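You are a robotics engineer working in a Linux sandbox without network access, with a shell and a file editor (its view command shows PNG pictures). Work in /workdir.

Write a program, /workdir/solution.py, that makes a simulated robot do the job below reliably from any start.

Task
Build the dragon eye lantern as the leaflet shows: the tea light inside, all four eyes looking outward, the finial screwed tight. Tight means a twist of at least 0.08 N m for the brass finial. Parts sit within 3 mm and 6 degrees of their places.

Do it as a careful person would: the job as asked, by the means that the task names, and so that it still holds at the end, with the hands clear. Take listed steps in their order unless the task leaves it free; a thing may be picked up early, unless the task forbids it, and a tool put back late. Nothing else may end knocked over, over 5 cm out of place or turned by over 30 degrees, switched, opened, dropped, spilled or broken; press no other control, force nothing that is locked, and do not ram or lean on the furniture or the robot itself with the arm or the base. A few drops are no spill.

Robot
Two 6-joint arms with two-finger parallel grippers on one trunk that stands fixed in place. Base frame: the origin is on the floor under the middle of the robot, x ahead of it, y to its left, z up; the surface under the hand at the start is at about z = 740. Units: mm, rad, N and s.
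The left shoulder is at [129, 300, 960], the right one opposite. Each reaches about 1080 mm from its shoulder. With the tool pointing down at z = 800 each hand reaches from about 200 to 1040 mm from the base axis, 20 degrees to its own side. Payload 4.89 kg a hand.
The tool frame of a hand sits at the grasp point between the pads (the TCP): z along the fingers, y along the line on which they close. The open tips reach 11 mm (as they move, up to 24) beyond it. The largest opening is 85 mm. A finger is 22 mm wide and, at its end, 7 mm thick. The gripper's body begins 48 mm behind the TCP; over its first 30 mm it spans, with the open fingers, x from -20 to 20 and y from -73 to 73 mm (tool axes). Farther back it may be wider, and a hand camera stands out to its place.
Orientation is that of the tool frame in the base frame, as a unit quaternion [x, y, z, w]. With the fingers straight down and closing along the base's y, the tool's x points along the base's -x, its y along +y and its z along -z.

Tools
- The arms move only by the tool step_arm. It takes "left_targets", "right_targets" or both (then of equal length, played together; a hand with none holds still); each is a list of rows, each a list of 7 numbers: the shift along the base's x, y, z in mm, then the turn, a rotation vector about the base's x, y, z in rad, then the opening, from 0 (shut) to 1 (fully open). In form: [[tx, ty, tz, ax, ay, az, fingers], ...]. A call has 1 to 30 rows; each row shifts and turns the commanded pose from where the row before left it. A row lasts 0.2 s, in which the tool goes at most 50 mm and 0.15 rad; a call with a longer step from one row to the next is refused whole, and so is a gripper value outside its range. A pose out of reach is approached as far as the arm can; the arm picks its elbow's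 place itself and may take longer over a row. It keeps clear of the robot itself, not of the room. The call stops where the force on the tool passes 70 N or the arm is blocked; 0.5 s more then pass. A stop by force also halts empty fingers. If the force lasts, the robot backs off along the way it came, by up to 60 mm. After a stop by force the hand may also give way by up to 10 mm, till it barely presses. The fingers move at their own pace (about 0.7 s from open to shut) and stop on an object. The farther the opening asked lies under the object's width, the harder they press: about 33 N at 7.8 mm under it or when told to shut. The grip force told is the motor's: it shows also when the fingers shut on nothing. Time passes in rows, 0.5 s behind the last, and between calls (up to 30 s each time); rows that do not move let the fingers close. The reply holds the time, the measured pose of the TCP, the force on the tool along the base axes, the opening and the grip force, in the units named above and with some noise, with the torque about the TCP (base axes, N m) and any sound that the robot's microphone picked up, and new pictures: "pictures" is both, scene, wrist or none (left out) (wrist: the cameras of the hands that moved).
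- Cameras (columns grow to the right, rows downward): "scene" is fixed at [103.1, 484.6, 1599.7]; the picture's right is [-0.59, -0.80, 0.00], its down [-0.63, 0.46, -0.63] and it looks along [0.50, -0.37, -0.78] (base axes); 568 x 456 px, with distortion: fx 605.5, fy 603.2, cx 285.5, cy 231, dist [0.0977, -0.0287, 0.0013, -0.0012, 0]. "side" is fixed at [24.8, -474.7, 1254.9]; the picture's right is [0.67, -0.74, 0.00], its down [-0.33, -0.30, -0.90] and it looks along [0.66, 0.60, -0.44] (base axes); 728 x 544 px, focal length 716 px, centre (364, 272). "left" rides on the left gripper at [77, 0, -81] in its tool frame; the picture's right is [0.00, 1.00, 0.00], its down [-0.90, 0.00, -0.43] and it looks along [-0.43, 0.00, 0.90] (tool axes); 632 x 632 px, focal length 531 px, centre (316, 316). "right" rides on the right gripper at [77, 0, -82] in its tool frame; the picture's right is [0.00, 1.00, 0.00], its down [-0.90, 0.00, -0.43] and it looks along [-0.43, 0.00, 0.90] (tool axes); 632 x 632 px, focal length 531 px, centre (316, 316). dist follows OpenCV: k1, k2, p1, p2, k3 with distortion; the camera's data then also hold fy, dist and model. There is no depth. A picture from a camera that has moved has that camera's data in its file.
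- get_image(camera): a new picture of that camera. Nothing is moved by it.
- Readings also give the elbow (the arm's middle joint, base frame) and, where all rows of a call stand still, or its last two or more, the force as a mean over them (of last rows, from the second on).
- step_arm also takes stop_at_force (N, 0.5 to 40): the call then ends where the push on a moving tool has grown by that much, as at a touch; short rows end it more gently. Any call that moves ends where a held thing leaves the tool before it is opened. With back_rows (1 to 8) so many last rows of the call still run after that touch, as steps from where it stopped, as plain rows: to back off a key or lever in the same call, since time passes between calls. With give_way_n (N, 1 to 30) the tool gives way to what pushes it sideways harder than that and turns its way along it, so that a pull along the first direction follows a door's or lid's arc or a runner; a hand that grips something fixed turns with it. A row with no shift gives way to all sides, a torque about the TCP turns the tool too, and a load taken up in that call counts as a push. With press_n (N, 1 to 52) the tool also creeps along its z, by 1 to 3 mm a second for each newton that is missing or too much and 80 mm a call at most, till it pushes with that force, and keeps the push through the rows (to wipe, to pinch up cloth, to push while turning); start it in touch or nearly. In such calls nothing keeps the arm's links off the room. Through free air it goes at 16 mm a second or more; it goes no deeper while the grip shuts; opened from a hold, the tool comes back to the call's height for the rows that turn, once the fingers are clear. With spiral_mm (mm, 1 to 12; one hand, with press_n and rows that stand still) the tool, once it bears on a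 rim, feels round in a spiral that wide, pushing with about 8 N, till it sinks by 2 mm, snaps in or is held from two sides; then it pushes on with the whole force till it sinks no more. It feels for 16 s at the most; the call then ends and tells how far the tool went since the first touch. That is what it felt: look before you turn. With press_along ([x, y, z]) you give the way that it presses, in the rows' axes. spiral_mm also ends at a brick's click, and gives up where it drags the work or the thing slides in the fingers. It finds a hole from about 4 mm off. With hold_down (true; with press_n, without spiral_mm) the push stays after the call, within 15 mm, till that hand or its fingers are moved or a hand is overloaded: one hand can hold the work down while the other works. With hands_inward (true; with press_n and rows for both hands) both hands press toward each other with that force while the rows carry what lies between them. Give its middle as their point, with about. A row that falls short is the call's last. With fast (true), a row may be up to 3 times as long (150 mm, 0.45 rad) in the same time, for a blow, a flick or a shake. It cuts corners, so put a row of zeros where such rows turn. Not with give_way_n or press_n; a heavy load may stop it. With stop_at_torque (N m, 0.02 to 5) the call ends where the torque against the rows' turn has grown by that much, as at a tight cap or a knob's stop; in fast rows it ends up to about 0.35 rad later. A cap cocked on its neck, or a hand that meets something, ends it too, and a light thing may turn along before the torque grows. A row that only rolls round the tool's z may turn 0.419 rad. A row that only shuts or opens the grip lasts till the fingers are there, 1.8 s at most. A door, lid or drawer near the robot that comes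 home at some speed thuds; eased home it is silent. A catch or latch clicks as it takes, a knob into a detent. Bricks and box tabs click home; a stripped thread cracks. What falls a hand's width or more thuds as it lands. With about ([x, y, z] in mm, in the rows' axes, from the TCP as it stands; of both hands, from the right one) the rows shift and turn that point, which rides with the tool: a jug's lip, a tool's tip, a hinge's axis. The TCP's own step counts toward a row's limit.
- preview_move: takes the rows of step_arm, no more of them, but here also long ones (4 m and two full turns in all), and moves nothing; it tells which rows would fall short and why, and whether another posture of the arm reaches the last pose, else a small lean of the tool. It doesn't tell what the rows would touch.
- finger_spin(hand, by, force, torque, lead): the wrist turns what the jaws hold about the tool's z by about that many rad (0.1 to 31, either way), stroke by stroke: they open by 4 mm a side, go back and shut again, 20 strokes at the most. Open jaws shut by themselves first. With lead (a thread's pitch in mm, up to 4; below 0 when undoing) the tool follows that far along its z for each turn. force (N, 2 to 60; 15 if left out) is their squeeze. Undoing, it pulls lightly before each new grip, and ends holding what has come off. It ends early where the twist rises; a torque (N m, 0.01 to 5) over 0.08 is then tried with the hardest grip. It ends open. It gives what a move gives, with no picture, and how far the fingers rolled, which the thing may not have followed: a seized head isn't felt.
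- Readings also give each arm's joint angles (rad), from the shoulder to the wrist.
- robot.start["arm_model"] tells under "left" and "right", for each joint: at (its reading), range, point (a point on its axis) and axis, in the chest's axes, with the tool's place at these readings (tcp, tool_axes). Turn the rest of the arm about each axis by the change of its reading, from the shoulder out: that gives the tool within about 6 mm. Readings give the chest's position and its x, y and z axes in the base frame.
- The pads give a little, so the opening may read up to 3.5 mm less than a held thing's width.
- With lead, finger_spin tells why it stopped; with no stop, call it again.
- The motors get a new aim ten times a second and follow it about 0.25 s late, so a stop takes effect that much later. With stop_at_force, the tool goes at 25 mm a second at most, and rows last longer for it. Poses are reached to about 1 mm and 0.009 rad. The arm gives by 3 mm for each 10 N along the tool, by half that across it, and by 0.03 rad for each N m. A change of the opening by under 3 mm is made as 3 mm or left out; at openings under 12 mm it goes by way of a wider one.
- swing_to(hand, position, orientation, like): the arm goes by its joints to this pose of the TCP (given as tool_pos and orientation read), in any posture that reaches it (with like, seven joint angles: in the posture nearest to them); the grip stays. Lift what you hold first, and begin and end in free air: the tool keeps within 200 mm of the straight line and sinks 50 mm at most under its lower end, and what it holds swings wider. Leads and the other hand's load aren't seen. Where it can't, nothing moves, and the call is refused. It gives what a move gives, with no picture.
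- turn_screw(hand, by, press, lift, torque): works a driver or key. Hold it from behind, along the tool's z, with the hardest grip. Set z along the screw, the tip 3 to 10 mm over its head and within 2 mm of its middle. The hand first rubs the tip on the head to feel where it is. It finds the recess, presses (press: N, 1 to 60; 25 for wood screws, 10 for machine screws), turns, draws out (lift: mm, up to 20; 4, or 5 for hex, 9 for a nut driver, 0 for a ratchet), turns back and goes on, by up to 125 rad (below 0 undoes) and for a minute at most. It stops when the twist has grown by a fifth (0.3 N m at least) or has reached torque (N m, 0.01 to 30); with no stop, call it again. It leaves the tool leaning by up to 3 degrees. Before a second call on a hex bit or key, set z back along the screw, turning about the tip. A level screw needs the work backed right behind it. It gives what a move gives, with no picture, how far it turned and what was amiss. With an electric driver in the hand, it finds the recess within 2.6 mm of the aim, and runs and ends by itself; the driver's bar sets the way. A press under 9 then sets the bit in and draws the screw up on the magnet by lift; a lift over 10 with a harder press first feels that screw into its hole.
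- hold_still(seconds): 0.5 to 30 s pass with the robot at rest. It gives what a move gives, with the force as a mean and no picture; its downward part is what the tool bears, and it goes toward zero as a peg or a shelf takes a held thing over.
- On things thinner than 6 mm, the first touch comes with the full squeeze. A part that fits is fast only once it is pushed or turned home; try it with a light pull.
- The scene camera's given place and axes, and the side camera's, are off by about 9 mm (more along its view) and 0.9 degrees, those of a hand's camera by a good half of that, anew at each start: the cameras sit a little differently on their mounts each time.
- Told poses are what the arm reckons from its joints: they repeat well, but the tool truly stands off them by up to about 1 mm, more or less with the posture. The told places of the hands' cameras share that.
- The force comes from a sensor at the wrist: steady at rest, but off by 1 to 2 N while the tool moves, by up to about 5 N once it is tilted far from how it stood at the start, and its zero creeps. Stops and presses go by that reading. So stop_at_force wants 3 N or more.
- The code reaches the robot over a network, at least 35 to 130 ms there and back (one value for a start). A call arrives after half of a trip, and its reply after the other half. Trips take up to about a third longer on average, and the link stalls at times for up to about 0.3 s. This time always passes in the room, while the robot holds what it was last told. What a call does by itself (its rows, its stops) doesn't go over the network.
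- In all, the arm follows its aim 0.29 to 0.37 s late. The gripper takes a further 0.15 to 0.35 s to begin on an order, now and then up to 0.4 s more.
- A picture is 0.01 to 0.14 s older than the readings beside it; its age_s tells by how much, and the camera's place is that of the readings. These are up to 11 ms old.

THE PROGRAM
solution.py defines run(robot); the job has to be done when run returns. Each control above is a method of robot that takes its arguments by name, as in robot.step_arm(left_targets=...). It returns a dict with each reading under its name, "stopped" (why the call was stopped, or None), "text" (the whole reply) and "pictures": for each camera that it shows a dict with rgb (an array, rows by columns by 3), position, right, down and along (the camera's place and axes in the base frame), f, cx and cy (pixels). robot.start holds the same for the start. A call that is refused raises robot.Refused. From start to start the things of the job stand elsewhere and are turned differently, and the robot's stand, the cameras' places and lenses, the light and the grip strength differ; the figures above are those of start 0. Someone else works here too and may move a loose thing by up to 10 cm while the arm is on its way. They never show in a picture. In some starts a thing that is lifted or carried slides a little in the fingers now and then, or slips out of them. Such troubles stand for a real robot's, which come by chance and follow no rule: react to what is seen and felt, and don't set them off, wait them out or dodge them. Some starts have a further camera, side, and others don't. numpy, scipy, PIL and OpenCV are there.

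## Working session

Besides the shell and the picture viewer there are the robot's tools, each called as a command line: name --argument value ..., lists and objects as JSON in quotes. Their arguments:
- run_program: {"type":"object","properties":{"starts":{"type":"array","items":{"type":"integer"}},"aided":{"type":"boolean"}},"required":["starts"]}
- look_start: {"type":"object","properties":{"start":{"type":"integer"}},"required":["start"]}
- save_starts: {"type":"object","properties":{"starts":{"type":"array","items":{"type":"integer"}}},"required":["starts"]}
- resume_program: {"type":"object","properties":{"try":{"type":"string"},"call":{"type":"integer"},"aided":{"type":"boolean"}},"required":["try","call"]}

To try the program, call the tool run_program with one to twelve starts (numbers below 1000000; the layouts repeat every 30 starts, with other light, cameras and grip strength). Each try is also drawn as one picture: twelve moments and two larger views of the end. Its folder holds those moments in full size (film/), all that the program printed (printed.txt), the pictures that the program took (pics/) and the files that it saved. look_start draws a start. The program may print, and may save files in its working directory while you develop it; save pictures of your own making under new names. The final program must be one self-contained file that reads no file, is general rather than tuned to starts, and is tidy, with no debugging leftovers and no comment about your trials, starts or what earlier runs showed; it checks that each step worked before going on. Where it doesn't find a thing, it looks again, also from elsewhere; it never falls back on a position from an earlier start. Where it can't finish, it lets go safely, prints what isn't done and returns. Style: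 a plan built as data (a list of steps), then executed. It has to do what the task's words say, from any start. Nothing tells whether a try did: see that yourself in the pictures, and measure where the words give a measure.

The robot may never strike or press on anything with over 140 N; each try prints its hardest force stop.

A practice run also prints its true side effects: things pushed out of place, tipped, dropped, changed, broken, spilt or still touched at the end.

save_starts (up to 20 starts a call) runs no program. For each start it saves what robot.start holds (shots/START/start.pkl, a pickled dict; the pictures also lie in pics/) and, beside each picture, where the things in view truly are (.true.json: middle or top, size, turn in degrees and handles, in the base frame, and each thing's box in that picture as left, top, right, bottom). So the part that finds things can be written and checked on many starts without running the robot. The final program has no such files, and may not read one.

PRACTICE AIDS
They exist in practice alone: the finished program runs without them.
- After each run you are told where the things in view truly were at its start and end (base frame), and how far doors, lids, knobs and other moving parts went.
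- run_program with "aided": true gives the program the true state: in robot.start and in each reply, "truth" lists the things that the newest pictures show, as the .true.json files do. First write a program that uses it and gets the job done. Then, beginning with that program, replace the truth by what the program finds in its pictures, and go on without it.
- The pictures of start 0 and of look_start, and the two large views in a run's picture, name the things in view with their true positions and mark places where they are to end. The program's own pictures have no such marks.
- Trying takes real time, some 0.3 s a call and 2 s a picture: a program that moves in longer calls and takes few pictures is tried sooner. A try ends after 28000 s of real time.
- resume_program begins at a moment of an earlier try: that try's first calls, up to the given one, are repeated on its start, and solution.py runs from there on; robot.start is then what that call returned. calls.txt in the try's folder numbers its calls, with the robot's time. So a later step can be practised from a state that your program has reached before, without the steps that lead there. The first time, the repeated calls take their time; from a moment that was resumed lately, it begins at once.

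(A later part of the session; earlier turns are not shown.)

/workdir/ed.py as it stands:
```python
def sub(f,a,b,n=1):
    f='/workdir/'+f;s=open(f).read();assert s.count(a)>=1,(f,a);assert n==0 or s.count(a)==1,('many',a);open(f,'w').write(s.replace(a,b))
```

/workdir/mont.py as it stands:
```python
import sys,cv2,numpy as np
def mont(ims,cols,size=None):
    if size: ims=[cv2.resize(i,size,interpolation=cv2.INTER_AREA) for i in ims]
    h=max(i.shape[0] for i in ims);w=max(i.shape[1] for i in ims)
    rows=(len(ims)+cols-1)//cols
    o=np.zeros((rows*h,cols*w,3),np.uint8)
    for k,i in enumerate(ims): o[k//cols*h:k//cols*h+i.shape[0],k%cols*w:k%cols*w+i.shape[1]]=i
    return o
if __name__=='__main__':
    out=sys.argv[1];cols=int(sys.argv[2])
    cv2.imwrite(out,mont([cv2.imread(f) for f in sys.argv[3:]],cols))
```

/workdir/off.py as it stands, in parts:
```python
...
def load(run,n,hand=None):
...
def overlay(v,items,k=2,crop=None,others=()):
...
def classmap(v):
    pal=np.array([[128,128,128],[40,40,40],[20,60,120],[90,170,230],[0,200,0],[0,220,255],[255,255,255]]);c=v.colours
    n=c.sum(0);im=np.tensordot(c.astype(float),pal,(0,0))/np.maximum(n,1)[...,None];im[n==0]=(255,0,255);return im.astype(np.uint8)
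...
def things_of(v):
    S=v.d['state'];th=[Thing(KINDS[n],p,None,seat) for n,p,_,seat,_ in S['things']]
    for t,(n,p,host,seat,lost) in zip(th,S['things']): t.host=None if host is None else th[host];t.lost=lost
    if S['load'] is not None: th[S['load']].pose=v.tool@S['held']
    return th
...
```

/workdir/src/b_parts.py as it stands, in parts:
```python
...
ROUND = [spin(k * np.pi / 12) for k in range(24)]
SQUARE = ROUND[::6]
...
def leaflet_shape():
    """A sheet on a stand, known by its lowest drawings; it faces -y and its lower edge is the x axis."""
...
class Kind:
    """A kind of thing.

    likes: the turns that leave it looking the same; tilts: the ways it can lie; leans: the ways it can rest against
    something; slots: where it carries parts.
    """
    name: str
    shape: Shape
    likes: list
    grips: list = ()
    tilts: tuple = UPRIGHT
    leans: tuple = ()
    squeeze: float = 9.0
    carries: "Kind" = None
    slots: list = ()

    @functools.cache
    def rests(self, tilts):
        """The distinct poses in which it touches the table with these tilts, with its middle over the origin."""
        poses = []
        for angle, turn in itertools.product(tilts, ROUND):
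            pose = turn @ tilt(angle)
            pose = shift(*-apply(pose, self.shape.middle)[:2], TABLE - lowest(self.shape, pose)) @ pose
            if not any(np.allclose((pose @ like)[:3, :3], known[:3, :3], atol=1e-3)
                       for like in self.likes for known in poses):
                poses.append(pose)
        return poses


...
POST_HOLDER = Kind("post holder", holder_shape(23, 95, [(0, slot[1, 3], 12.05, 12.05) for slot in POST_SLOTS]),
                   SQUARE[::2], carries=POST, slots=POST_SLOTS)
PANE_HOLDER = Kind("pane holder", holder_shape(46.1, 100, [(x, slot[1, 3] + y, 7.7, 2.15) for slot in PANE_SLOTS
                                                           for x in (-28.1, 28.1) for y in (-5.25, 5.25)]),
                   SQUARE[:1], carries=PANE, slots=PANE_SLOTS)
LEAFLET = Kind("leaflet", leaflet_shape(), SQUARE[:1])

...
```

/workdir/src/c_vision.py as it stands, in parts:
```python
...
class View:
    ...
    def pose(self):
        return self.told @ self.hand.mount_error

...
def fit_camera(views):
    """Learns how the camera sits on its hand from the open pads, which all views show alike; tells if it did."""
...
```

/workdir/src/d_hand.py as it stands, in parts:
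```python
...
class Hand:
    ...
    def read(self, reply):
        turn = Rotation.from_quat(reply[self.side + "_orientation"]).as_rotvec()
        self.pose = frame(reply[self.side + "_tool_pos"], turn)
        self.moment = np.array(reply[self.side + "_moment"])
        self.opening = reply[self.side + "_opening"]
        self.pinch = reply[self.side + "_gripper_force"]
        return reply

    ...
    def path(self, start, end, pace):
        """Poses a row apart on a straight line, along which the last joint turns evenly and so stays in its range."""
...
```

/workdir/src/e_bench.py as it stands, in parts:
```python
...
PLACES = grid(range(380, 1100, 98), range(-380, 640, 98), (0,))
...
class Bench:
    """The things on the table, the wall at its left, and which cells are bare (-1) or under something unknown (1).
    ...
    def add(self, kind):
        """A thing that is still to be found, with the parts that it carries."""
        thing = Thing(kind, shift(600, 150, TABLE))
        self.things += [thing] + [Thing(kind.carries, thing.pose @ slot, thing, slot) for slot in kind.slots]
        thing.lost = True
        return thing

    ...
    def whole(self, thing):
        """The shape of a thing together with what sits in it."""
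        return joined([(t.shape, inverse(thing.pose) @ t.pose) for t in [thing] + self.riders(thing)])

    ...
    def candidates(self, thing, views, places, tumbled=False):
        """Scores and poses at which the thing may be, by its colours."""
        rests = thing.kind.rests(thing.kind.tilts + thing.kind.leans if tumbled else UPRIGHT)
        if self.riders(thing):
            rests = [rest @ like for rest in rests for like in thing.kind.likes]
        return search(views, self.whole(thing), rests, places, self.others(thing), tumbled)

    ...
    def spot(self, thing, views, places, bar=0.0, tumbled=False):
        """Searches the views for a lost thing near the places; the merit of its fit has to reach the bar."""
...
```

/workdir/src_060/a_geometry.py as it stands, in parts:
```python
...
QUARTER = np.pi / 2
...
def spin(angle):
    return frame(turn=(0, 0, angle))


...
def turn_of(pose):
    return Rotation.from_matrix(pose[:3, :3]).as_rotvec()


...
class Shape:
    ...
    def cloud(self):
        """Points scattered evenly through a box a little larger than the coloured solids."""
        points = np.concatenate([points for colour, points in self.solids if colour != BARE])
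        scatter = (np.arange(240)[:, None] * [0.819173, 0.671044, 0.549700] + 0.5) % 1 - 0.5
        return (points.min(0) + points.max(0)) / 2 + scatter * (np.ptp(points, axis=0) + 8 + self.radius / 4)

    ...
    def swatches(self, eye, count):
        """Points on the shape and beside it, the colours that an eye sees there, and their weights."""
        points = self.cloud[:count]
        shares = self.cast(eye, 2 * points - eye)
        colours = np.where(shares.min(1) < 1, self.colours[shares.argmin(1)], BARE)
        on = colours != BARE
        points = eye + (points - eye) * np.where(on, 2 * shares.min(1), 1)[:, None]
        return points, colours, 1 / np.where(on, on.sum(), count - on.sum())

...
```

```bash
cd /workdir; sed -n 127,187p src/a_geometry.py; cat o0.txt o1.txt | grep -c . ; grep -E "LOST|new" o0.txt o1.txt
```

```text
def bounding_planes(points):
    """The planes of a convex body and of the box round it, each as an outward normal and an offset."""
    box = np.c_[np.r_[np.eye(3), -np.eye(3)], np.r_[-points.max(0), points.min(0)]]
    return np.unique(np.r_[ConvexHull(points).equations, box].round(4), axis=0)


class Shape:
    """What a thing fills and looks like: coloured convex solids, edges, and cones that show an outline."""

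    def __init__(self, solids, edges=(), cones=()):
        self.solids, self.cones = solids, cones
        self.edges = np.concatenate([np.zeros((0, 2, 3))] + [np.reshape(e, (-1, 2, 3)) for e in edges])
        self.colours = np.array([colour for colour, _ in solids])
        self.palette = np.setdiff1d(self.colours, [BARE])
        planes = [bounding_planes(points) for _, points in solids]
        self.planes, self.firsts = np.concatenate(planes), np.cumsum([0] + [len(p) for p in planes[:-1]])
        self.points = np.concatenate([points for _, points in solids])
        self.low, self.high = self.points.min(0), self.points.max(0)
        self.middle = (self.low + self.high) / 2
        self.radius = np.linalg.norm(self.points - self.middle, axis=1).max()

    def cloud(self):
        """Points scattered evenly through a box a little larger than the coloured solids."""
        points = np.concatenate([points for colour, points in self.solids if colour != BARE])
        scatter = (np.arange(240)[:, None] * [0.819173, 0.671044, 0.549700] + 0.5) % 1 - 0.5
        return (points.min(0) + points.max(0)) / 2 + scatter * (np.ptp(points, axis=0) + 8 + self.radius / 4)

    def wire(self):
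        """Points a few millimetres apart along the edges of the solids."""
        faces = [points[face] for _, points in self.solids for face in ConvexHull(points).simplices]
        ends = np.concatenate([loop(face) for face in faces])
        wire = np.concatenate([np.linspace(a, b, int(np.linalg.norm(b - a) / 5) + 2) for a, b in ends])
        return wire[np.unique((wire / 2).round(), axis=0, return_index=True)[1]]

    def heights(self, points):
        return points @ self.planes[:, :3].T + self.planes[:, 3]

    def distance(self, points, most):
        """A lower bound of the points' least distance from the solids, told up to most."""
        near = points[((points > self.low - most) & (points < self.high + most)).all(1)]
        return np.maximum.reduceat(self.heights(near), self.firsts, axis=1).min(initial=most)

    def cast(self, eye, points, margin=0.0):
        """For the lines from the eye to the points, at which share of its length each one enters each solid."""
        rate = (points - eye) @ self.planes[:, :3].T
        rate[np.abs(rate) < 1e-9] = 1e-9
        crossing = (margin - self.heights(eye)) / rate
        enter = np.maximum.reduceat(np.where(rate < 0, crossing, 0), self.firsts, axis=1).clip(0)
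        leave = np.minimum.reduceat(np.where(rate > 0, crossing, 1), self.firsts, axis=1).clip(None, 1)
        return np.where(enter < leave, enter, np.inf)

    def hides(self, points, eye, margin):
        """Which points are hidden from the eye by the solids, grown by margin."""
        rays = eye - points
        along = np.clip(((self.middle - points) * rays).sum(1) / (rays ** 2).sum(1), 0, 1)
        hidden = np.linalg.norm(points + along[:, None] * rays - self.middle, axis=1) < self.radius + 3
        hidden[hidden] = self.cast(eye, points[hidden], margin).min(1) < 1
        return hidden

36
o0.txt:027_start8 LOST 0.8/0.2 1.5/0.6 1.3/0.1 1.3/0.2 1.1/0.0 1.3/0.0 wall 0 44s
o0.txt:030_start19 LOST 1.2/0.2 1.3/0.1 1.3/0.1 1.6/0.1 2.2/0.0 1.2/0.0 wall 0 48s
o1.txt:031_start32 LOST 0.6/0.1 0.5/0.0 0.4/0.1 0.4/0.0 0.5/0.0 0.5/0.0 wall 0 61s
o1.txt:031_start38 LOST 0.8/0.2 1.1/0.1 1.3/0.1 1.0/0.2 0.9/0.0 1.6/0.0 wall -2 42s
```

```bash
cd /workdir; export OMP_NUM_THREADS=1; pkill -f t_bear.py; python - <<'E'
from ed import sub
sub('src/a_geometry.py','''        self.radius = np.linalg.norm(self.points - self.middle, axis=1).max()
''','''        self.radius = np.linalg.norm(self.points - self.middle, axis=1).max()
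        self.bulk = max(round((self.radius / 130) ** 2), 1)
''')
sub('src/a_geometry.py','np.arange(240)[:, None] * [0.819173','np.arange(240 * self.bulk)[:, None] * [0.819173')
sub('src/a_geometry.py','''the colours that an eye sees there, and their weights."""
        points = self.cloud[:count]''','''the colours that an eye sees there, and their weights.

        A bulky shape gets several times count of them.
        """
        points = self.cloud[:count * self.bulk]''')
sub('src/a_geometry.py','on.sum(), count - on.sum())','on.sum(), (~on).sum())')
E
cat > t_leaf4.py <<'E'
exec(open('off.py').read())
import os
runs={r.split('start')[1]:r for r in sorted(glob.glob('runs/0[2-6]*')) if os.path.exists(r+'/v_011_.pkl') and os.path.exists(r+'/v_000_.pkl') and 'mount [' in open(r+'/log.txt').read()}
for r in list(runs.values())[int(sys.argv[1])::2]:
    v=load(r,0);vs=[v]+[load(r,n,v.hand) for n in range(1,6)];v.hand.mount_error=np.eye(4);fit_camera(vs);t0=time.time()
    o=[t for t in things_of(load(r,11)) if t.kind is LEAFLET]
    b=Bench();l=b.add(LEAFLET);c=b.candidates(l,vs,PLACES);b.candidates=lambda *a:c
    ok=b.spot(l,vs,PLACES)
    print(r[5:],ok,l.pose[:2,3].round(),round(np.degrees(turn_of(l.pose)[2])),'old',[round(np.linalg.norm(t.middle-l.middle)) for t in o],[(round(float(s),2),round(np.linalg.norm(p[:2,3]-l.pose[:2,3]))) for s,p in c[:5]],f'{time.time()-t0:.0f}s',flush=True)
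E
python - <<'E'
exec(open('off.py').read())
b=Bench()
for k in PANE_HOLDER,POST_HOLDER,LEAFLET: t=b.add(k);print(k.name,b.whole(t).radius,b.whole(t).bulk)
E
(python t_leaf4.py 0 > l0.txt 2>&1 &) ; (python t_leaf4.py 1 > l1.txt 2>&1 &) ; sleep 400; cat l0.txt l1.txt
```

```text
pane holder 119.87130416318503 1
post holder 112.64990013311153 1
leaflet 258.83633825257226 4
024_start0 True [766. 170.] -86 old [3] [(2.13, 3), (2.12, 2), (2.1, 2), (1.14, 438), (0.91, 442)] 34s
024_start10 True [751. 102.] -82 old [2] [(2.0, 1), (1.99, 3), (1.98, 1), (1.71, 374), (1.51, 374)] 41s
024_start6 True [734. 100.] -95 old [3] [(1.85, 1), (1.82, 2), (0.72, 233), (0.54, 237), (0.52, 445)] 33s
027_start8 True [889. 119.] -87 old [] [(1.37, 1), (1.35, 1), (1.08, 395), (1.02, 396), (0.59, 254)] 40s
027_start11 True [868. 162.] -85 old [1] [(1.44, 3), (1.43, 3), (1.42, 4), (1.41, 3), (1.27, 242)] 42s
027_start13 True [786. 201.] -94 old [2] [(2.01, 4), (2.0, 4), (1.96, 3), (0.35, 143), (0.0, 516)] 38s
027_start15 True [854.  44.] -92 old [5] [(1.47, 3), (1.43, 2), (1.43, 3), (0.66, 222), (0.28, 211)] 37s
027_start17 True [799.  63.] -78 old [3] [(1.73, 2), (1.52, 258), (0.94, 269), (0.9, 282), (0.85, 258)] 40s
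030_start19 False [600. 150.] 0 old [] [(0.71, 548), (0.7, 357), (0.68, 354), (0.67, 307), (0.57, 394)] 37s
030_start21 True [796.  38.] -80 old [2] [(1.65, 1), (1.63, 3), (1.14, 292), (0.73, 251), (0.62, 280)] 46s
027_start1 True [874. 103.] -99 old [3] [(1.69, 1), (1.68, 1), (1.04, 235), (0.92, 225), (0.91, 215)] 38s
027_start5 True [786. 140.] -84 old [3] [(2.14, 1), (2.13, 3), (2.11, 3), (1.46, 270), (0.44, 340)] 41s
024_start7 True [787. 115.] -86 old [3] [(2.02, 2), (2.02, 1), (0.72, 274), (0.72, 474), (0.57, 469)] 41s
027_start9 True [791. 312.] -93 old [1] [(1.87, 2), (1.85, 3), (1.83, 3), (0.73, 609), (0.32, 616)] 38s
030_start12 True [930. 162.] -106 old [3] [(1.45, 6), (1.42, 4), (1.39, 4), (0.77, 536), (0.75, 573)] 42s
027_start14 True [763. 309.] -99 old [3] [(1.64, 4), (1.6, 4), (1.6, 5), (0.54, 644), (-0.01, 482)] 36s
027_start16 True [774. 241.] -84 old [1] [(1.72, 1), (1.71, 2), (1.7, 3), (0.44, 630), (0.42, 631)] 41s
027_start18 True [733. 108.] -77 old [2] [(2.09, 1), (2.04, 0), (2.0, 0), (0.7, 271), (0.49, 281)] 42s
030_start20 True [854. 227.] -102 old [4] [(1.54, 2), (1.53, 2), (1.51, 1), (0.77, 557), (0.53, 152)] 47s
```

```bash
cd /workdir; export OMP_NUM_THREADS=1; pkill -f t_leaf4; python - <<'E'
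exec(open('off.py').read())
r='runs/030_start19'
v=load(r,0);vs=[v]+[load(r,n,v.hand) for n in range(1,6)]
cv2.imwrite('v/a.png',mont([cv2.resize(overlay(u,[],1),None,fx=.6,fy=.6) for u in vs]+[cv2.resize(classmap(u),None,fx=.6,fy=.6) for u in vs],3))
E
grep -ih leaflet runs/030_start19/*.txt | head -3; ls runs/030_start19 | head -20; ls shots/19 shots/19/pics
```

```text
    candidates leaflet ['0.75 [ 487. -141.  740.] 0', '0.66 [ 486. -198.  740.] 0', '0.63 [ 723. -338.  740.] 0', '0.60 [ 434. -188.  740.] 0']
    candidates leaflet ['0.73 [ 485. -119.  740.] 0', '0.69 [ 404. -182.  740.] 0', '0.68 [ 536. -173.  740.] 0', '0.68 [ 438. -183.  740.] 0']
    spot leaflet False n797 e0.31 t0.22 c0.84 BAD [ 487.26 -141.07  740.  ] rot [ 0.    0.   88.28]
calls.txt
film
film.png
log.txt
pics
printed.txt
s_0023.pkl
s_0042.pkl
s_0069.pkl
s_0093.pkl
s_0117.pkl
s_0141.pkl
s_0165.pkl
s_0189.pkl
s_0213.pkl
s_0237.pkl
s_0262.pkl
s_0289.pkl
s_0314.pkl
solution.py
shots/19:
pics
start.pkl

shots/19/pics:
000_left.json
000_left.png
000_left.true.json
000_right.json
000_right.png
000_right.true.json
000_scene.json
000_scene.png
000_scene.true.json
000_side.json
000_side.png
000_side.true.json
```

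View /workdir/v/a.png

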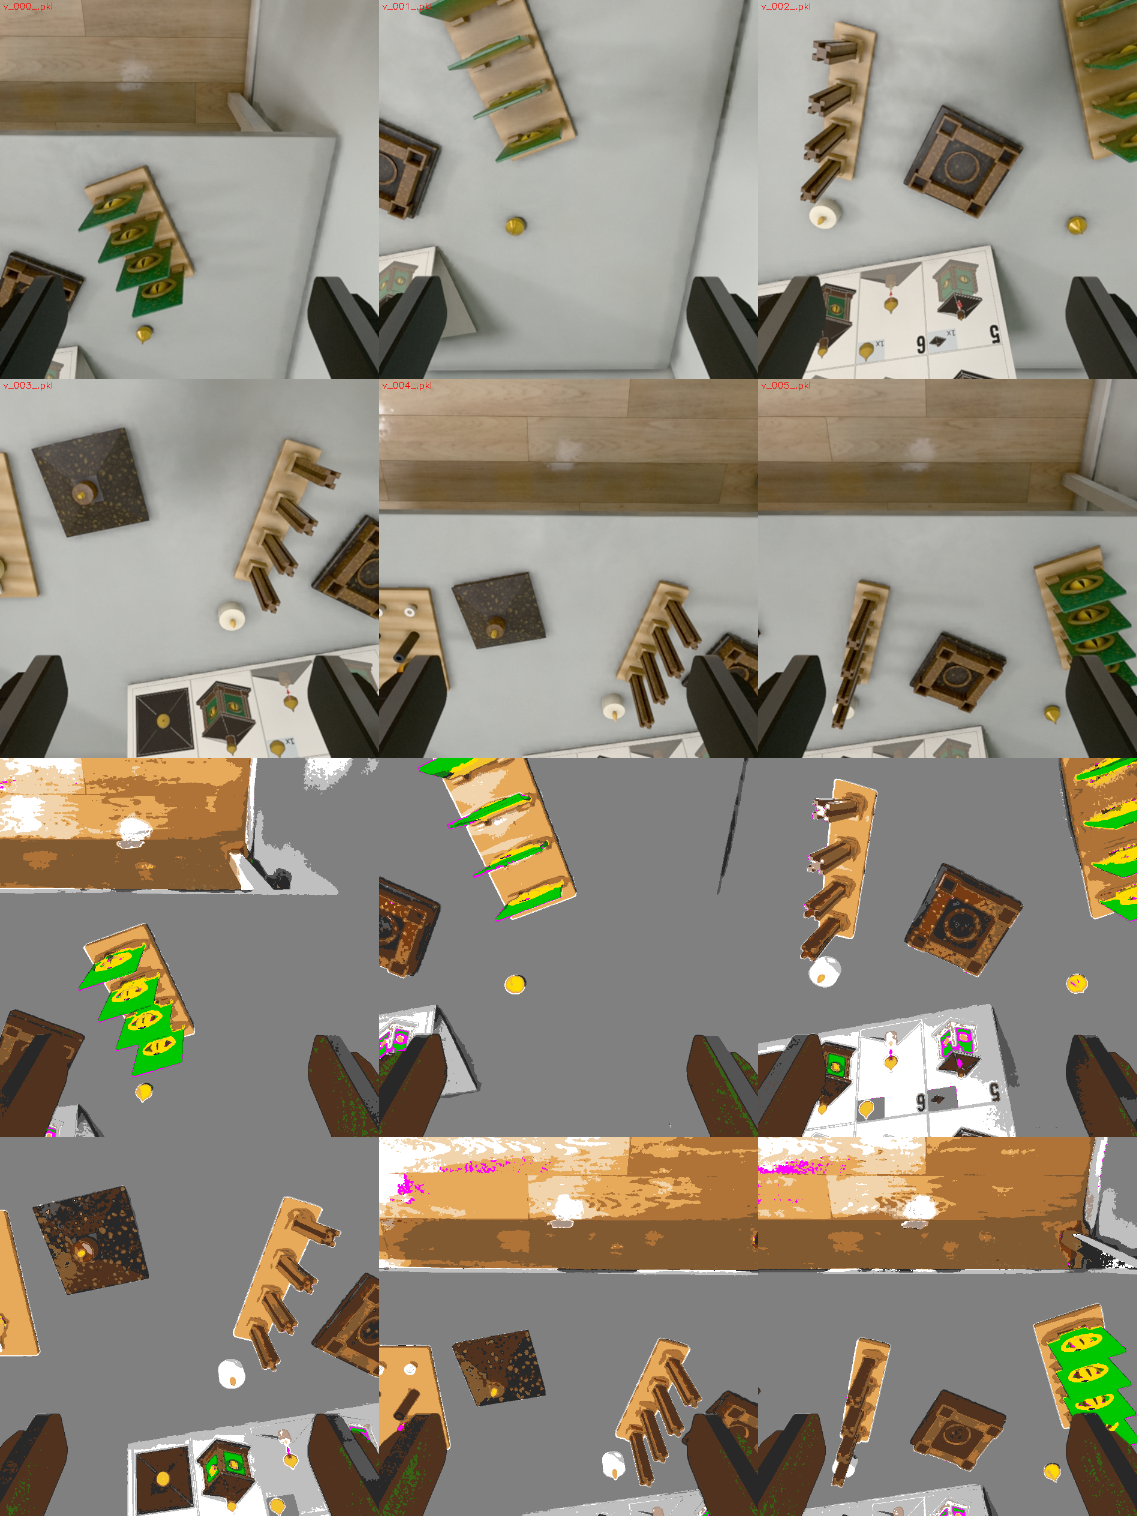

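```bash
cd /workdir; export OMP_NUM_THREADS=1; cp src_060/a_geometry.py /tmp/a60.py; diff /tmp/a60.py src/a_geometry.py; grep -n "^ROUND\|^SQUARE\|^UPRIGHT" src/*.py; python - <<'E'
from ed import sub
sub('src/b_parts.py','''    likes: the turns that leave it looking the same; tilts: the ways it can lie; leans: the ways it can rest against
    something; slots: where it carries parts.''','''    likes: the turns that leave it looking the same; tilts: the ways it can lie; leans: the ways it can rest against
    something; turns: the ways it may face; slots: where it carries parts.''')
sub('src/b_parts.py','''    leans: tuple = ()
''','''    leans: tuple = ()
    turns: tuple = tuple(ROUND)
''')
sub('src/b_parts.py','itertools.product(tilts, ROUND)','itertools.product(tilts, self.turns)')
sub('src/b_parts.py','LEAFLET = Kind("leaflet", leaflet_shape(), SQUARE[:1])','LEAFLET = Kind("leaflet", leaflet_shape(), SQUARE[:1], turns=[spin(0.09 * k - QUARTER) for k in range(-7, 8)])')
E
sed -i 's/^for r in list(runs.values())\[int(sys.argv\[1\])::2\]:/LEAFLET.shape.bulk=int(sys.argv[2])\nfor r in list(runs.values())[:60][::int(sys.argv[1])]:/' t_leaf4.py
(python t_leaf4.py 1 1 > l0.txt 2>&1 &) ; (python t_leaf4.py 1 2 > l1.txt 2>&1 &) ; sleep 500; cat l0.txt; echo; cat l1.txt
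```

```text
146a147
>         self.bulk = max(round((self.radius / 130) ** 2), 1)
152c153
<         scatter = (np.arange(240)[:, None] * [0.819173, 0.671044, 0.549700] + 0.5) % 1 - 0.5
---
>         scatter = (np.arange(240 * self.bulk)[:, None] * [0.819173, 0.671044, 0.549700] + 0.5) % 1 - 0.5
189,190c190,194
<         """Points on the shape and beside it, the colours that an eye sees there, and their weights."""
<         points = self.cloud[:count]
---
>         """Points on the shape and beside it, the colours that an eye sees there, and their weights.
> 
>         A bulky shape gets several times count of them.
>         """
>         points = self.cloud[:count * self.bulk]
195c199
<         return points, colours, 1 / np.where(on, on.sum(), count - on.sum())
---
>         return points, colours, 1 / np.where(on, on.sum(), (~on).sum())
src/b_parts.py:21:UPRIGHT = (0,)
src/b_parts.py:22:ROUND = [spin(k * np.pi / 12) for k in range(24)]
src/b_parts.py:23:SQUARE = ROUND[::6]
024_start0 True [766. 170.] -86 old [3] [(2.11, 3), (2.11, 2), (2.11, 2), (2.1, 2), (2.1, 2)] 27s
027_start1 True [874. 103.] -99 old [3] [(1.69, 1), (1.69, 1), (1.66, 1), (1.66, 1), (1.66, 1)] 30s
024_start10 True [751. 102.] -82 old [2] [(2.0, 1), (1.99, 1), (1.98, 1), (1.98, 1), (1.98, 1)] 34s
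027_start5 True [784. 142.] -85 old [5] [(2.19, 2), (2.19, 1), (2.19, 1), (2.16, 1), (2.15, 1)] 31s
024_start6 True [734. 100.] -95 old [3] [(1.86, 1), (1.85, 1), (1.85, 1), (1.84, 1), (1.84, 1)] 22s
024_start7 True [787. 115.] -86 old [3] [(2.04, 2), (2.04, 1), (2.04, 2), (2.03, 2), (2.02, 2)] 30s
027_start8 True [889. 119.] -87 old [] [(1.4, 1), (1.38, 1), (1.37, 1), (1.37, 1), (1.37, 1)] 31s
027_start9 True [790. 312.] -93 old [2] [(1.85, 2), (1.84, 3), (1.84, 3), (1.84, 2), (1.84, 2)] 26s
027_start11 True [868. 162.] -85 old [1] [(1.46, 3), (1.46, 3), (1.45, 3), (1.44, 4), (1.44, 3)] 34s
030_start12 True [930. 162.] -106 old [3] [(1.46, 4), (1.46, 6), (1.46, 5), (1.45, 4), (1.44, 5)] 30s
027_start13 True [786. 201.] -94 old [2] [(2.06, 4), (2.05, 3), (2.03, 3), (2.03, 3), (2.02, 3)] 24s
027_start14 True [763. 309.] -99 old [3] [(1.64, 4), (1.64, 4), (1.64, 4), (1.63, 4), (1.6, 5)] 24s
027_start15 True [855.  42.] -93 old [2] [(1.49, 3), (1.47, 3), (1.46, 2), (1.46, 2), (1.46, 2)] 31s
027_start16 True [774. 241.] -84 old [1] [(1.73, 3), (1.73, 3), (1.72, 1), (1.71, 2), (1.71, 2)] 31s
027_start17 True [799.  63.] -78 old [3] [(1.76, 2), (1.75, 2), (1.73, 2), (1.73, 2), (1.72, 1)] 28s
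027_start18 True [733. 108.] -77 old [2] [(2.06, 0), (2.06, 1), (2.06, 1), (2.05, 0), (2.04, 1)] 30s
030_start19 True [945.  -8.] -77 old [] [(0.54, 2), (0.52, 3), (0.52, 3), (0.52, 3), (0.52, 3)] 27s

024_start0 True [766. 170.] -86 old [3] [(2.11, 3), (2.11, 2), (2.11, 2), (2.1, 2), (2.1, 2)] 27s
027_start1 True [874. 103.] -99 old [3] [(1.69, 1), (1.69, 1), (1.66, 1), (1.66, 1), (1.66, 1)] 30s
024_start10 True [751. 102.] -82 old [2] [(2.0, 1), (1.99, 1), (1.98, 1), (1.98, 1), (1.98, 1)] 33s
027_start5 True [784. 142.] -85 old [5] [(2.19, 2), (2.19, 1), (2.19, 1), (2.16, 1), (2.15, 1)] 31s
024_start6 True [734. 100.] -95 old [3] [(1.86, 1), (1.85, 1), (1.85, 1), (1.84, 1), (1.84, 1)] 23s
024_start7 True [787. 115.] -86 old [3] [(2.04, 2), (2.04, 1), (2.04, 2), (2.03, 2), (2.02, 2)] 30s
027_start8 True [889. 119.] -87 old [] [(1.4, 1), (1.38, 1), (1.37, 1), (1.37, 1), (1.37, 1)] 32s
027_start9 True [791. 312.] -93 old [1] [(1.85, 3), (1.84, 1), (1.84, 1), (1.84, 1), (1.84, 2)] 25s
027_start11 True [868. 162.] -85 old [1] [(1.46, 3), (1.46, 3), (1.45, 3), (1.44, 4), (1.44, 3)] 33s
030_start12 True [930. 162.] -106 old [3] [(1.46, 4), (1.46, 6), (1.46, 5), (1.45, 4), (1.44, 5)] 29s
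027_start13 True [786. 201.] -94 old [2] [(2.06, 4), (2.05, 3), (2.03, 3), (2.03, 3), (2.02, 3)] 26s
027_start14 True [763. 309.] -99 old [3] [(1.64, 4), (1.64, 4), (1.64, 4), (1.63, 4), (1.6, 5)] 24s
027_start15 True [855.  42.] -93 old [2] [(1.49, 3), (1.47, 3), (1.46, 2), (1.46, 2), (1.46, 2)] 30s
027_start16 True [774. 241.] -84 old [1] [(1.73, 3), (1.73, 3), (1.72, 1), (1.71, 2), (1.71, 2)] 30s
027_start17 True [799.  63.] -78 old [3] [(1.76, 2), (1.75, 2), (1.73, 2), (1.73, 2), (1.72, 1)] 28s
027_start18 True [733. 108.] -77 old [2] [(2.06, 0), (2.06, 1), (2.06, 1), (2.05, 0), (2.04, 1)] 29s
030_start19 True [945.  -8.] -77 old [] [(0.54, 2), (0.52, 3), (0.52, 3), (0.52, 3), (0.52, 3)] 27s
```

```bash
cd /workdir; export OMP_NUM_THREADS=1; pkill -f t_leaf4; cp src/a_geometry.py /tmp/a_bulk.py; cp /tmp/a60.py src/a_geometry.py; sed -i '/^LEAFLET.shape.bulk/d; s/\[:60\]\[::int(sys.argv\[1\])\]/[int(sys.argv[1])::2]/' t_leaf4.py
(python t_leaf4.py 0 > l0.txt 2>&1 &) ; (python t_leaf4.py 1 > l1.txt 2>&1 &) ; sleep 570; cat l0.txt l1.txt | cut -c1-90 | awk '{print}' | grep -c True; grep -v True l0.txt l1.txt; tail -n 3 l0.txt
```

```text
102
054_start110 True [850. 225.] -102 old [3] [(1.57, 1), (1.55, 1), (1.54, 1), (1.53, 1), (1.52, 1)] 10s
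054_start112 True [835. 205.] -85 old [1] [(1.87, 1), (1.87, 2), (1.84, 2), (1.84, 1), (1.84, 1)] 12s
056_start113 True [833. 122.] -89 old [1] [(1.87, 1), (1.86, 2), (1.84, 2), (1.82, 4), (1.8, 2)] 9s
```

```bash
cd /workdir; export OMP_NUM_THREADS=1; sleep 70; cat l0.txt l1.txt | grep -c True; grep -v True l0.txt l1.txt; grep -h "old \[\]" l0.txt l1.txt | cut -c1-70; grep -ho "old \[[0-9]*\]" l0.txt l1.txt | sort | uniq -c | sort -k3 | tr '\n' ' '; cat src/d_hand.py; cat build.sh; cat x_drop.py
```

```text
114
027_start8 True [886. 120.] -87 old [] [(1.56, 2), (1.52, 1), (1.51, 1
030_start19 True [944.  -8.] -77 old [] [(0.75, 5), (0.71, 5), (0.68, 
034_start49 True [943.  -9.] -77 old [] [(0.71, 1), (0.7, 1), (0.69, 4
043_start79 True [938. -10.] -77 old [] [(0.69, 2), (0.68, 6), (0.67, 
060_start128 True [888. 120.] -87 old [] [(1.15, 2), (1.15, 4), (1.15,
031_start32 True [841.  20.] -82 old [] [(1.51, 5), (1.46, 5), (1.44, 
035_start62 True [843.  20.] -81 old [] [(1.22, 7), (1.2, 7), (1.2, 7)
038_start68 True [890. 117.] -87 old [] [(1.37, 7), (1.37, 6), (1.36, 
045_start92 True [847.  20.] -81 old [] [(1.35, 5), (1.34, 4), (1.34, 
054_start109 True [939.  -8.] -78 old [] [(0.84, 2), (0.84, 2), (0.81,
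060_start122 True [846.  20.] -81 old [] [(1.26, 14), (1.22, 13), (1.2
      4 old [0]      33 old [1]      27 old [2]      21 old [3]      13 old [4]       4 old [5]       1 old [6]      11 old [] 

# ---------------------------------------------------------------- hands

STILL = np.zeros(6)


def pointing_down(position, yaw, lean=0.0):
    """The tool's pose with its camera behind it, seen in the direction yaw."""
    return shift(*position) @ spin(yaw) @ DOWN @ pitch(lean)


class Trouble(Exception):
    """Something did not go as planned."""


class Hand:
    """One arm with its gripper and its camera."""

    UPPER_ARM, FOREARM = 425.0, 392.0
    WRIST_TO_TCP, WRIST_LINK, WRIST_OFFSET, FOREARM_OFFSET = 242.0, 100.0, 134.0, 127.0
    FOLD, SPAN, ROLL, NEAR_TRUNK = 172.0, 805.0, 2.85, 330.0

    def __init__(self, robot, side):
        self.robot, self.side, self.sign = robot, side, 1 if side == "left" else -1
        self.read(robot.start)
        self.grip = FULL_OPENING
        self.aim, self.settled, self.cleared = self.pose.copy(), 1, {}
        model, chest = robot.start["arm_model"][side], np.transpose(robot.start["chest axes"])
        self.shoulder = robot.start["chest position"] + chest @ model["point"][0]
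        tool = frame(self.pose[:3, 3], Rotation.from_matrix(chest @ np.transpose(model["tool_axes"])).as_rotvec())
        self.mount = inverse(tool) @ camera_pose(robot.start["pictures"][side])
        self.mount_error = np.eye(4)
        self.grey = View(self, robot.start["pictures"][side]).table_grey()

    def call(self, control, **arguments):
        try:
            return getattr(self.robot, control)(**arguments)
        except self.robot.Refused as refusal:
            raise Trouble(f"{control} was refused: {refusal}") from refusal

    def read(self, reply):
        turn = Rotation.from_quat(reply[self.side + "_orientation"]).as_rotvec()
        self.pose = frame(reply[self.side + "_tool_pos"], turn)
        self.moment = np.array(reply[self.side + "_moment"])
        self.opening = reply[self.side + "_opening"]
        self.pinch = reply[self.side + "_gripper_force"]
        return reply

    def wrist(self, position, direction):
        """The tool's pose with the last joint at zero, the places of the wrist's joints, and the arm plane's normal."""
        centre = position - self.WRIST_TO_TCP * direction
        x, y, _ = centre - self.shoulder
        heading = np.arctan2(y, x) + self.sign * np.arcsin(min(self.WRIST_OFFSET / np.hypot(x, y), 1))
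        across = np.array([-np.sin(heading), np.cos(heading), 0])
        link = unit(np.cross(direction, across))
        knuckle = centre - self.WRIST_LINK * link
        pose = shift(*position)
        pose[:3, :3] = np.stack([-link, np.cross(link, direction), direction], 1)
        return pose, np.array([centre, knuckle, knuckle + self.sign * self.FOREARM_OFFSET * across]), across

    def elbow(self, tool):
        _, joints, across = self.wrist(tool[:3, 3], tool[:3, 2])
        arm = joints[2] - self.shoulder
        cosine = (self.UPPER_ARM ** 2 + arm @ arm - self.FOREARM ** 2) / (2 * self.UPPER_ARM * np.linalg.norm(arm))
        return self.shoulder + apply(frame(turn=-across * np.arccos(min(cosine, 1))), self.UPPER_ARM * unit(arm))

    def roll(self, tool):
        return yaw_of(inverse(self.wrist(tool[:3, 3], tool[:3, 2])[0]) @ tool)

    def reaches(self, tool):
        _, joints, across = self.wrist(tool[:3, 3], tool[:3, 2])
        arm = joints[1] - self.shoulder + self.sign * self.WRIST_OFFSET * across
        return (self.FOLD < np.linalg.norm(arm) < self.SPAN and np.cross(arm, across)[2] > 120
                and joints[:, 0].min() > 170 and abs(across @ tool[:3, 2]) < 0.9 and abs(self.roll(tool)) < self.ROLL)

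    def path(self, start, end, pace):
        """Poses a row apart on a straight line, along which the last joint turns evenly and so stays in its range."""
        ends = [np.r_[pose[:3, 3], pose[:3, 2], self.roll(pose)] for pose in (start, end)]
        count = int(np.linalg.norm(end[:3, 3] - start[:3, 3]) / pace) + 1
        while True:
            poses = [self.wrist(row[:3], unit(row[3:6]))[0] @ spin(row[6]) for row in np.linspace(*ends, count + 1)]
            turn = max(np.linalg.norm(step_between(a, b)[3:]) for a, b in zip(poses, poses[1:]))
            if turn < 0.145:
                return poses
            count = int(count * turn / 0.14) + 1

    def rows(self, steps):
        return {self.side + "_targets": [[*map(float, step), self.grip / FULL_OPENING] for step in steps]}

    def clears_robot(self, *poses):
        """Whether the arm can go through these poses without meeting the robot, which is asked if they are near it."""
        joints = np.concatenate([self.wrist(pose[:3, 3], pose[:3, 2])[1] for pose in poses])
        posture = tuple(np.round(joints / 4).flat)
        if joints[:, 0].min() < self.NEAR_TRUNK and posture not in self.cleared:
            way = [*self.path(self.aim, poses[0], 150)[:-1:4], *poses]
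            reply = self.call("preview_move", **self.rows([step_between(a, b) for a, b in zip(way, way[1:])]))
            self.cleared[posture] = "fall short" not in reply["text"]
        return self.cleared.get(posture, True)

    def play(self, steps, **options):
        """Plays rows of shifts and turns; tells why they were stopped, if so."""
        for first in range(0, len(steps), 30):
            reply = self.read(self.call("step_arm", **self.rows(steps[first:first + 30]), **options))
            stopped = "a pose is out of reach" if "out of reach" in reply["text"] else reply["stopped"]
            if stopped:
                self.aim, self.settled = self.pose.copy(), 0
                return stopped
        self.aim = functools.reduce(nudged, steps, self.aim)
        return None

    def steps_through(self, legs):
        """The rows for a way given as poses, each with the pace at which to go there."""
        starts = [self.aim] + [end for end, _ in legs]
        paths = [self.path(start, end, pace) for start, (end, pace) in zip(starts, legs)]
        return [step_between(a, b) for poses in paths for a, b in zip(poses, poses[1:])]

    def move(self, *targets, pace=40.0):
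        """Moves through free air. The commanded pose is not told, so it is averaged from where the tool settles."""
        stopped = self.play(self.steps_through([(target, pace) for target in targets]) + [STILL])
        if not stopped:
            self.settled += 1
            self.aim = nudged(self.aim, step_between(self.aim, self.pose) / min(self.settled, 5))
        return stopped

    def home_in(self, target, point):
        """Comes down the last few millimetres to a pose, steering a point that rides with the tool by the readings."""
        stopped = self.move(shift(z=4.5) @ target, pace=3)
        for gain in 1.0, 0.6, 0.5:
            miss = apply(target, point) - apply(self.pose, point)
            stopped = stopped or self.play([np.r_[gain * miss[:2], -1.5, 0, 0, 0], STILL])
        return stopped

    def feel(self, legs, force):
        """Moves till the tool meets something."""
        return self.play(self.steps_through(legs), stop_at_force=force)

    def set_grip(self, width):
        self.grip = float(np.clip(width, 0, FULL_OPENING))
        self.play([STILL, STILL])

    def twist(self, angle):
        """Turns clockwise about the vertical; tells the torque against that, as a mean of a few readings."""
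        torques = []
        for step in np.r_[0, 0, 0, -angle * Z], STILL, STILL, STILL, STILL:
            self.play([step])
            torques.append(self.moment[2])
        return np.mean(torques[1:])

    def spin_on(self, angle, torque):
        """Turns a screw down, stroke by stroke; tells why that ended early, if so."""
        reply = self.read(self.call("finger_spin", hand=self.side, by=angle, force=15, torque=torque, lead=THREAD))
        self.aim, self.settled, self.grip = self.pose.copy(), 0, self.opening
        return reply["stopped"]

    def look(self):
        return View(self, self.call("get_image", camera=self.side)["pictures"][self.side])

    def aimed_at(self, point, yaw, distance, lean=0.0):
        """The tool's pose that puts a point in the middle of the picture."""
        pose = pointing_down((0, 0, 0), yaw, lean)
        return shift(*(point - apply(pose @ self.mount, (0, 0, distance)))) @ pose
#!/bin/bash
cd /workdir && cat src/[a-z]_*.py dev_hooks.py "$@" > solution.py && python -c "import ast;ast.parse(open('solution.py').read())"

# dev-only: lets parts fall at random moments of the carry
_rng=[None];_todo={}
_put=Builder.put
def _put_drop(s,host,step):
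    if _rng[0] is None:
        _rng[0]=np.random.default_rng(int(abs(s.base.pose[0,3]*7+s.base.pose[1,3]*13)//20)+DROP_SEED)
        for k,n in ((LIGHT,1),(POST,4),(PANE,4),(ROOF,1),(FINIAL,1)): _todo[k]=int(_rng[0].integers(n)) if _rng[0].random()<DROP_P else -1
    k=s.load.kind;_todo[k]-=1
    if _todo[k]==-1:
        f=_rng[0].random();f=max(0,2*f-1)**2*DROP_FAR
        goal=s.hand.aim.copy();goal[:2,3]+=f*(host.pose[:2,3]-goal[:2,3])
        s.travel(goal);g=s.hand.grip
        log(f'DROP {k.name} at {f:.2f} {pp(s.hand.pose@s.held)}');print(f'(test drop of the {k.name})')
        s.hand.set_grip(min(s.width+10,85));s.hand.play([STILL]*3);s.hand.set_grip(g);s.hand.play([STILL]*3)
        s.check('drop')
    return _put(s,host,step)
Builder.put=_put_drop
DROP_SEED=11;DROP_P=0.7;DROP_FAR=0.6
```

```bash
cd /workdir; cat dev_hooks.py; cat rep.sh; ./build.sh && echo built
```

```text
# ---- development hooks
import pickle,time as _time,traceback
np.set_printoptions(precision=2,suppress=True,linewidth=200)
_n=[0];_calls=[0];_B=[None];_log=open('log.txt','w')
def wrap(angle, period=2 * np.pi):
    return (angle + period / 2) % period - period / 2


def log(*a): print(*a,file=_log,flush=True)
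def pp(T): return f'{T[:3,3]} rot {np.degrees(turn_of(T))}'
def _state(b):
    th=b.bench.things
    return dict(things=[(t.kind.name,t.pose.copy(),th.index(t.host) if t.host else None,t.seat,t.lost) for t in th],load=th.index(b.load) if b.load else None,held=b.held,width=b.width,err=b.hand.mount_error,grey=b.hand.grey,mount=b.hand.mount,aim=b.hand.aim,grip=b.hand.grip,clutter=b.bench.clutter.copy(),calls=_calls[0],wall=b.bench.wall)
_read=Hand.read
def _dev_read(s,reply):
    s.reply=reply;s.force=np.array(reply[s.side+'_wrist_force']);return _read(s,reply)
Hand.read=_dev_read
class _Robot:
    def __init__(s,r): s._r=r;s.start=r.start;s.Refused=r.Refused
    def __getattr__(s,k):
        def f(**a):
            _calls[0]+=1;return getattr(s._r,k)(**a)
        return f
def _dev_look(self):
    rep=self.robot.get_image(camera=self.side);pic=rep['pictures'][self.side]
    v=View(self,pic);d=dict(pic);d['png']=cv2.imencode('.png',np.asarray(d.pop('rgb')))[1]
    d.update(w=self.opening,side=self.side,mount=self.mount,err=self.mount_error,grey=self.grey,truth=rep.get('truth'),state=_state(_B[0]))
    v.n=_n[0];pickle.dump(d,open(f'v_{_n[0]:03d}_.pkl','wb'));_n[0]+=1
    log(f'  look {v.n} call {_calls[0]} t={self.reply.get("time")} at {pp(v.tool@DOWN)}')
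    return v
Hand.look=_dev_look
def _wrap(cls,name,before=None,after=None):
    f=getattr(cls,name)
    def g(s,*a,**k):
        x=before(s,*a,**k) if before else None
        r=f(s,*a,**k)
        if after: after(s,r,x,*a,**k)
        return r
    setattr(cls,name,g)
def _fs(f): return f'n{f.samples} e{f.edges:.2f} t{f.telling:.2f} c{f.colours:.2f}'+('' if f.good else ' BAD' if f.seen else ' unseen')
_last=[None];_bf=best_fit
def best_fit(*a,**k):
    _last[0]=_bf(*a,**k);return _last[0]
def _d(a,b):
    s=step_between(a,b);return f'{s[:3]} {np.degrees(s[3:])}'
def st(h,tag=''):
    r=h.reply
    log(f"  {tag} call {_calls[0]} t={r.get('time')} p={h.pose[:3,3]} F={h.force} M={h.moment} w={h.opening} gf={r.get(h.side+'_gripper_force')} stop={r['stopped'] and r['stopped'].split('; the comm')[0].replace('stopped in ','').replace('(left hand)','').replace('the force on the tool changed by as much as was asked','touch')}",[l for l in r['text'].split('\n') if not l.startswith(('left','right','chest','time','stopped','stops'))])
_wrap(Bench,'fit',lambda s,t,v:t.host.pose@t.seat if t.host else t.pose.copy(),lambda s,r,x,t,v:log(f'    fit {t.kind.name} {_fs(r)} {_d(x,r.pose)}'))
_wrap(Bench,'candidates',None,lambda s,r,x,t,*a,**k:log(f'    candidates {t.kind.name}',[f'{c:.2f} {p[:3,3].round()} {np.degrees(lean_of(p)):.0f}' for c,p in r[:4]]))
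_wrap(Bench,'spot',None,lambda s,r,x,t,*a,**k:log(f'    spot {t.kind.name} {r} {_fs(_last[0]) if _last[0] else None} {pp(t.pose)}'))
_wrap(Builder,'sight_load',lambda s,v:v.tool@s.held,lambda s,r,x,v:log(f'    load {_fs(_last[0])} {_d(x,s.load.pose)} held {pp(s.held@DOWN)}'))
_wrap(Hand,'feel',lambda s,legs,f:legs[-1][0][2,3],lambda s,r,x,legs,f:st(s,f'feel {f}N to {x:.1f}') if r or legs[0][1]<4 else None)
_wrap(Hand,'set_grip',None,lambda s,r,x,w:st(s,f'grip {w}'))
_wrap(Hand,'move',None,lambda s,r,x,*t,**k:st(s,f'MOVE off {_d(t[-1],s.pose)}') if r or np.abs(step_between(t[-1],s.pose)[:3]).max()>2 else None)
_wrap(Builder,'pick',lambda s,p,g:log(f'PICK {p.kind.name} {pp(p.pose)} grip {pp(g.tool@DOWN)}'))
_wrap(Builder,'put',lambda s,*a:log('PUT'))
_wrap(Hand,'spin_on',None,lambda s,r,x,*a:st(s,'spin'))
_wrap(Hand,'twist',None,lambda s,r,x,a:print(f' tw {r:.3f}@{np.degrees(yaw_of(s.pose@DOWN)):.1f}',end='',file=_log))
_wrap(Bench,'spot_seated',None,lambda s,r,x,t,*a:log(f'    seated {t.kind.name} {r} {t.host and t.host.kind.name}'))
_wrap(Builder,'set_down',lambda s,*a:log('SET DOWN'))
_wrap(Builder,'find',lambda s,t:log('FIND',t.kind.name))
_wrap(Builder,'get_bearings',None,lambda s,r,x:log('mount',pp(s.hand.mount_error),'wall',s.bench.wall))
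_wrap(Hand,'home_in',None,lambda s,r,x,t,p:log(f'    home {apply(s.pose,p)-apply(t,p)} {_d(t,s.pose)}'))
def _mark(s,*a):
    log(f'== call {_calls[0]} t={s.hand.reply.get("time")} cpu={_time.process_time():.0f}');pickle.dump(_state(s),open(f's_{_calls[0]:04d}.pkl','wb'))
_wrap(Builder,'advance',_mark)
Trouble.__init__=lambda s,m:(Exception.__init__(s,m),log('TROUBLE',m,_fs(_last[0]) if _last[0] else ''))[0]
def restore(robot,path):
    S=pickle.load(open(path,'rb'));b=Builder.__new__(Builder);b.robot=_Robot(robot);_B[0]=b;_calls[0]=S['calls']
    h=b.hand=Hand.__new__(Hand);h.robot,h.side,h.sign=b.robot,'left',1;h.pose=S['aim'];h.reply={};h.cleared={};h.shoulder=np.array([60.,420,960])
    h.mount,h.mount_error,h.grey,h.aim,h.grip,h.settled=S['mount'],S['err'],S['grey'],S['aim'],S['grip'],3
    b.oriented=True;b.source=[];b.twist=None;b.bench=Bench();K={k.name:k for k in globals().values() if isinstance(k,Kind)}
    th=b.bench.things=[Thing(K[n],p,None,seat) for n,p,_,seat,_ in S['things']]
    for t,(n,p,host,seat,lost) in zip(th,S['things']):
        t.host=None if host is None else th[host];t.lost=lost
        for step in PLAN+RETURNS:
            for s in step.seats:
                if seat is not None and t.kind is step.part and np.allclose(s,seat): t.seat=s
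    b.bench.clutter=S['clutter'];b.bench.wall=S.get('wall',665);b.base=[t for t in th if t.kind is BASE][0];b.leaflet=th[0]
    b.load=None if S['load'] is None else th[S['load']];b.held,b.width=S['held'],S['width']
    h.play([STILL]);return b
def run(robot):
    robot=_Robot(robot);Hand(robot,'right').move(PARKED);b=_B[0]=Builder(robot)
    try: b.build()
    except Exception: print(traceback.format_exc()[-200:]);log(traceback.format_exc())
    judge(robot)
def judge(robot):
    T=[]
    for cam in ('scene','side','left'):
        try: T+=robot.get_image(camera=cam).get('truth') or []
        except robot.Refused: pass
    T={(t['name'],*t['centre']):t for t in T}.values();B=[t for t in T if t['name']=='lantern base']
    if not B: return
    B=frame([*B[0]['centre'][:2],740],[0,0,np.radians(B[0]['yaw'])]);out=[]
    for name,k in (('electric tea light',0),('grooved post',1),('eye pane',2),('lantern roof',3),('brass finial',4)):
        for t in T:
            if t['name']==name:
                P=frame(t['centre'],[0,0,np.radians(t['yaw'])]);mid=PLAN[k].part.shape.middle
                d,a=min((np.linalg.norm(apply(B@s,mid)-P[:3,3]),np.degrees(wrap(yaw_of(inverse(B@s)@P),[1e-6,QUARTER,2*np.pi,QUARTER,1e-6][k]))) for s in PLAN[k].seats)
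                out.append(f"{name[-5:].strip()} {d:.1f}/{a:.0f}/{t['tilt']}")
    log('JUDGE',', '.join(out),f'cpu={_time.process_time():.0f}')
_cr=Hand.clears_robot
def _cr2(s,*p):
    n=_calls[0];ok=_cr(s,*p)
    if _calls[0]>n: log('   preview',ok,pp(p[-1]@DOWN))
    return ok
Hand.clears_robot=_cr2
#!/bin/bash
for d in /workdir/runs/$1_*; do echo "== $(basename $d) $(grep -c 'feel .*touch' $d/log.txt) touches, $(grep -c PUT $d/log.txt) puts"; grep -E "TROUBLE|JUDGE|Error|DROP" $d/log.txt | sed 's/<run_path>.Trouble: //; s/stopped in //; s/(left hand)//; s/; the commanded pose is now the measured one//' | cut -c1-200 | uniq -c | head -${2:-6}; done
built
```

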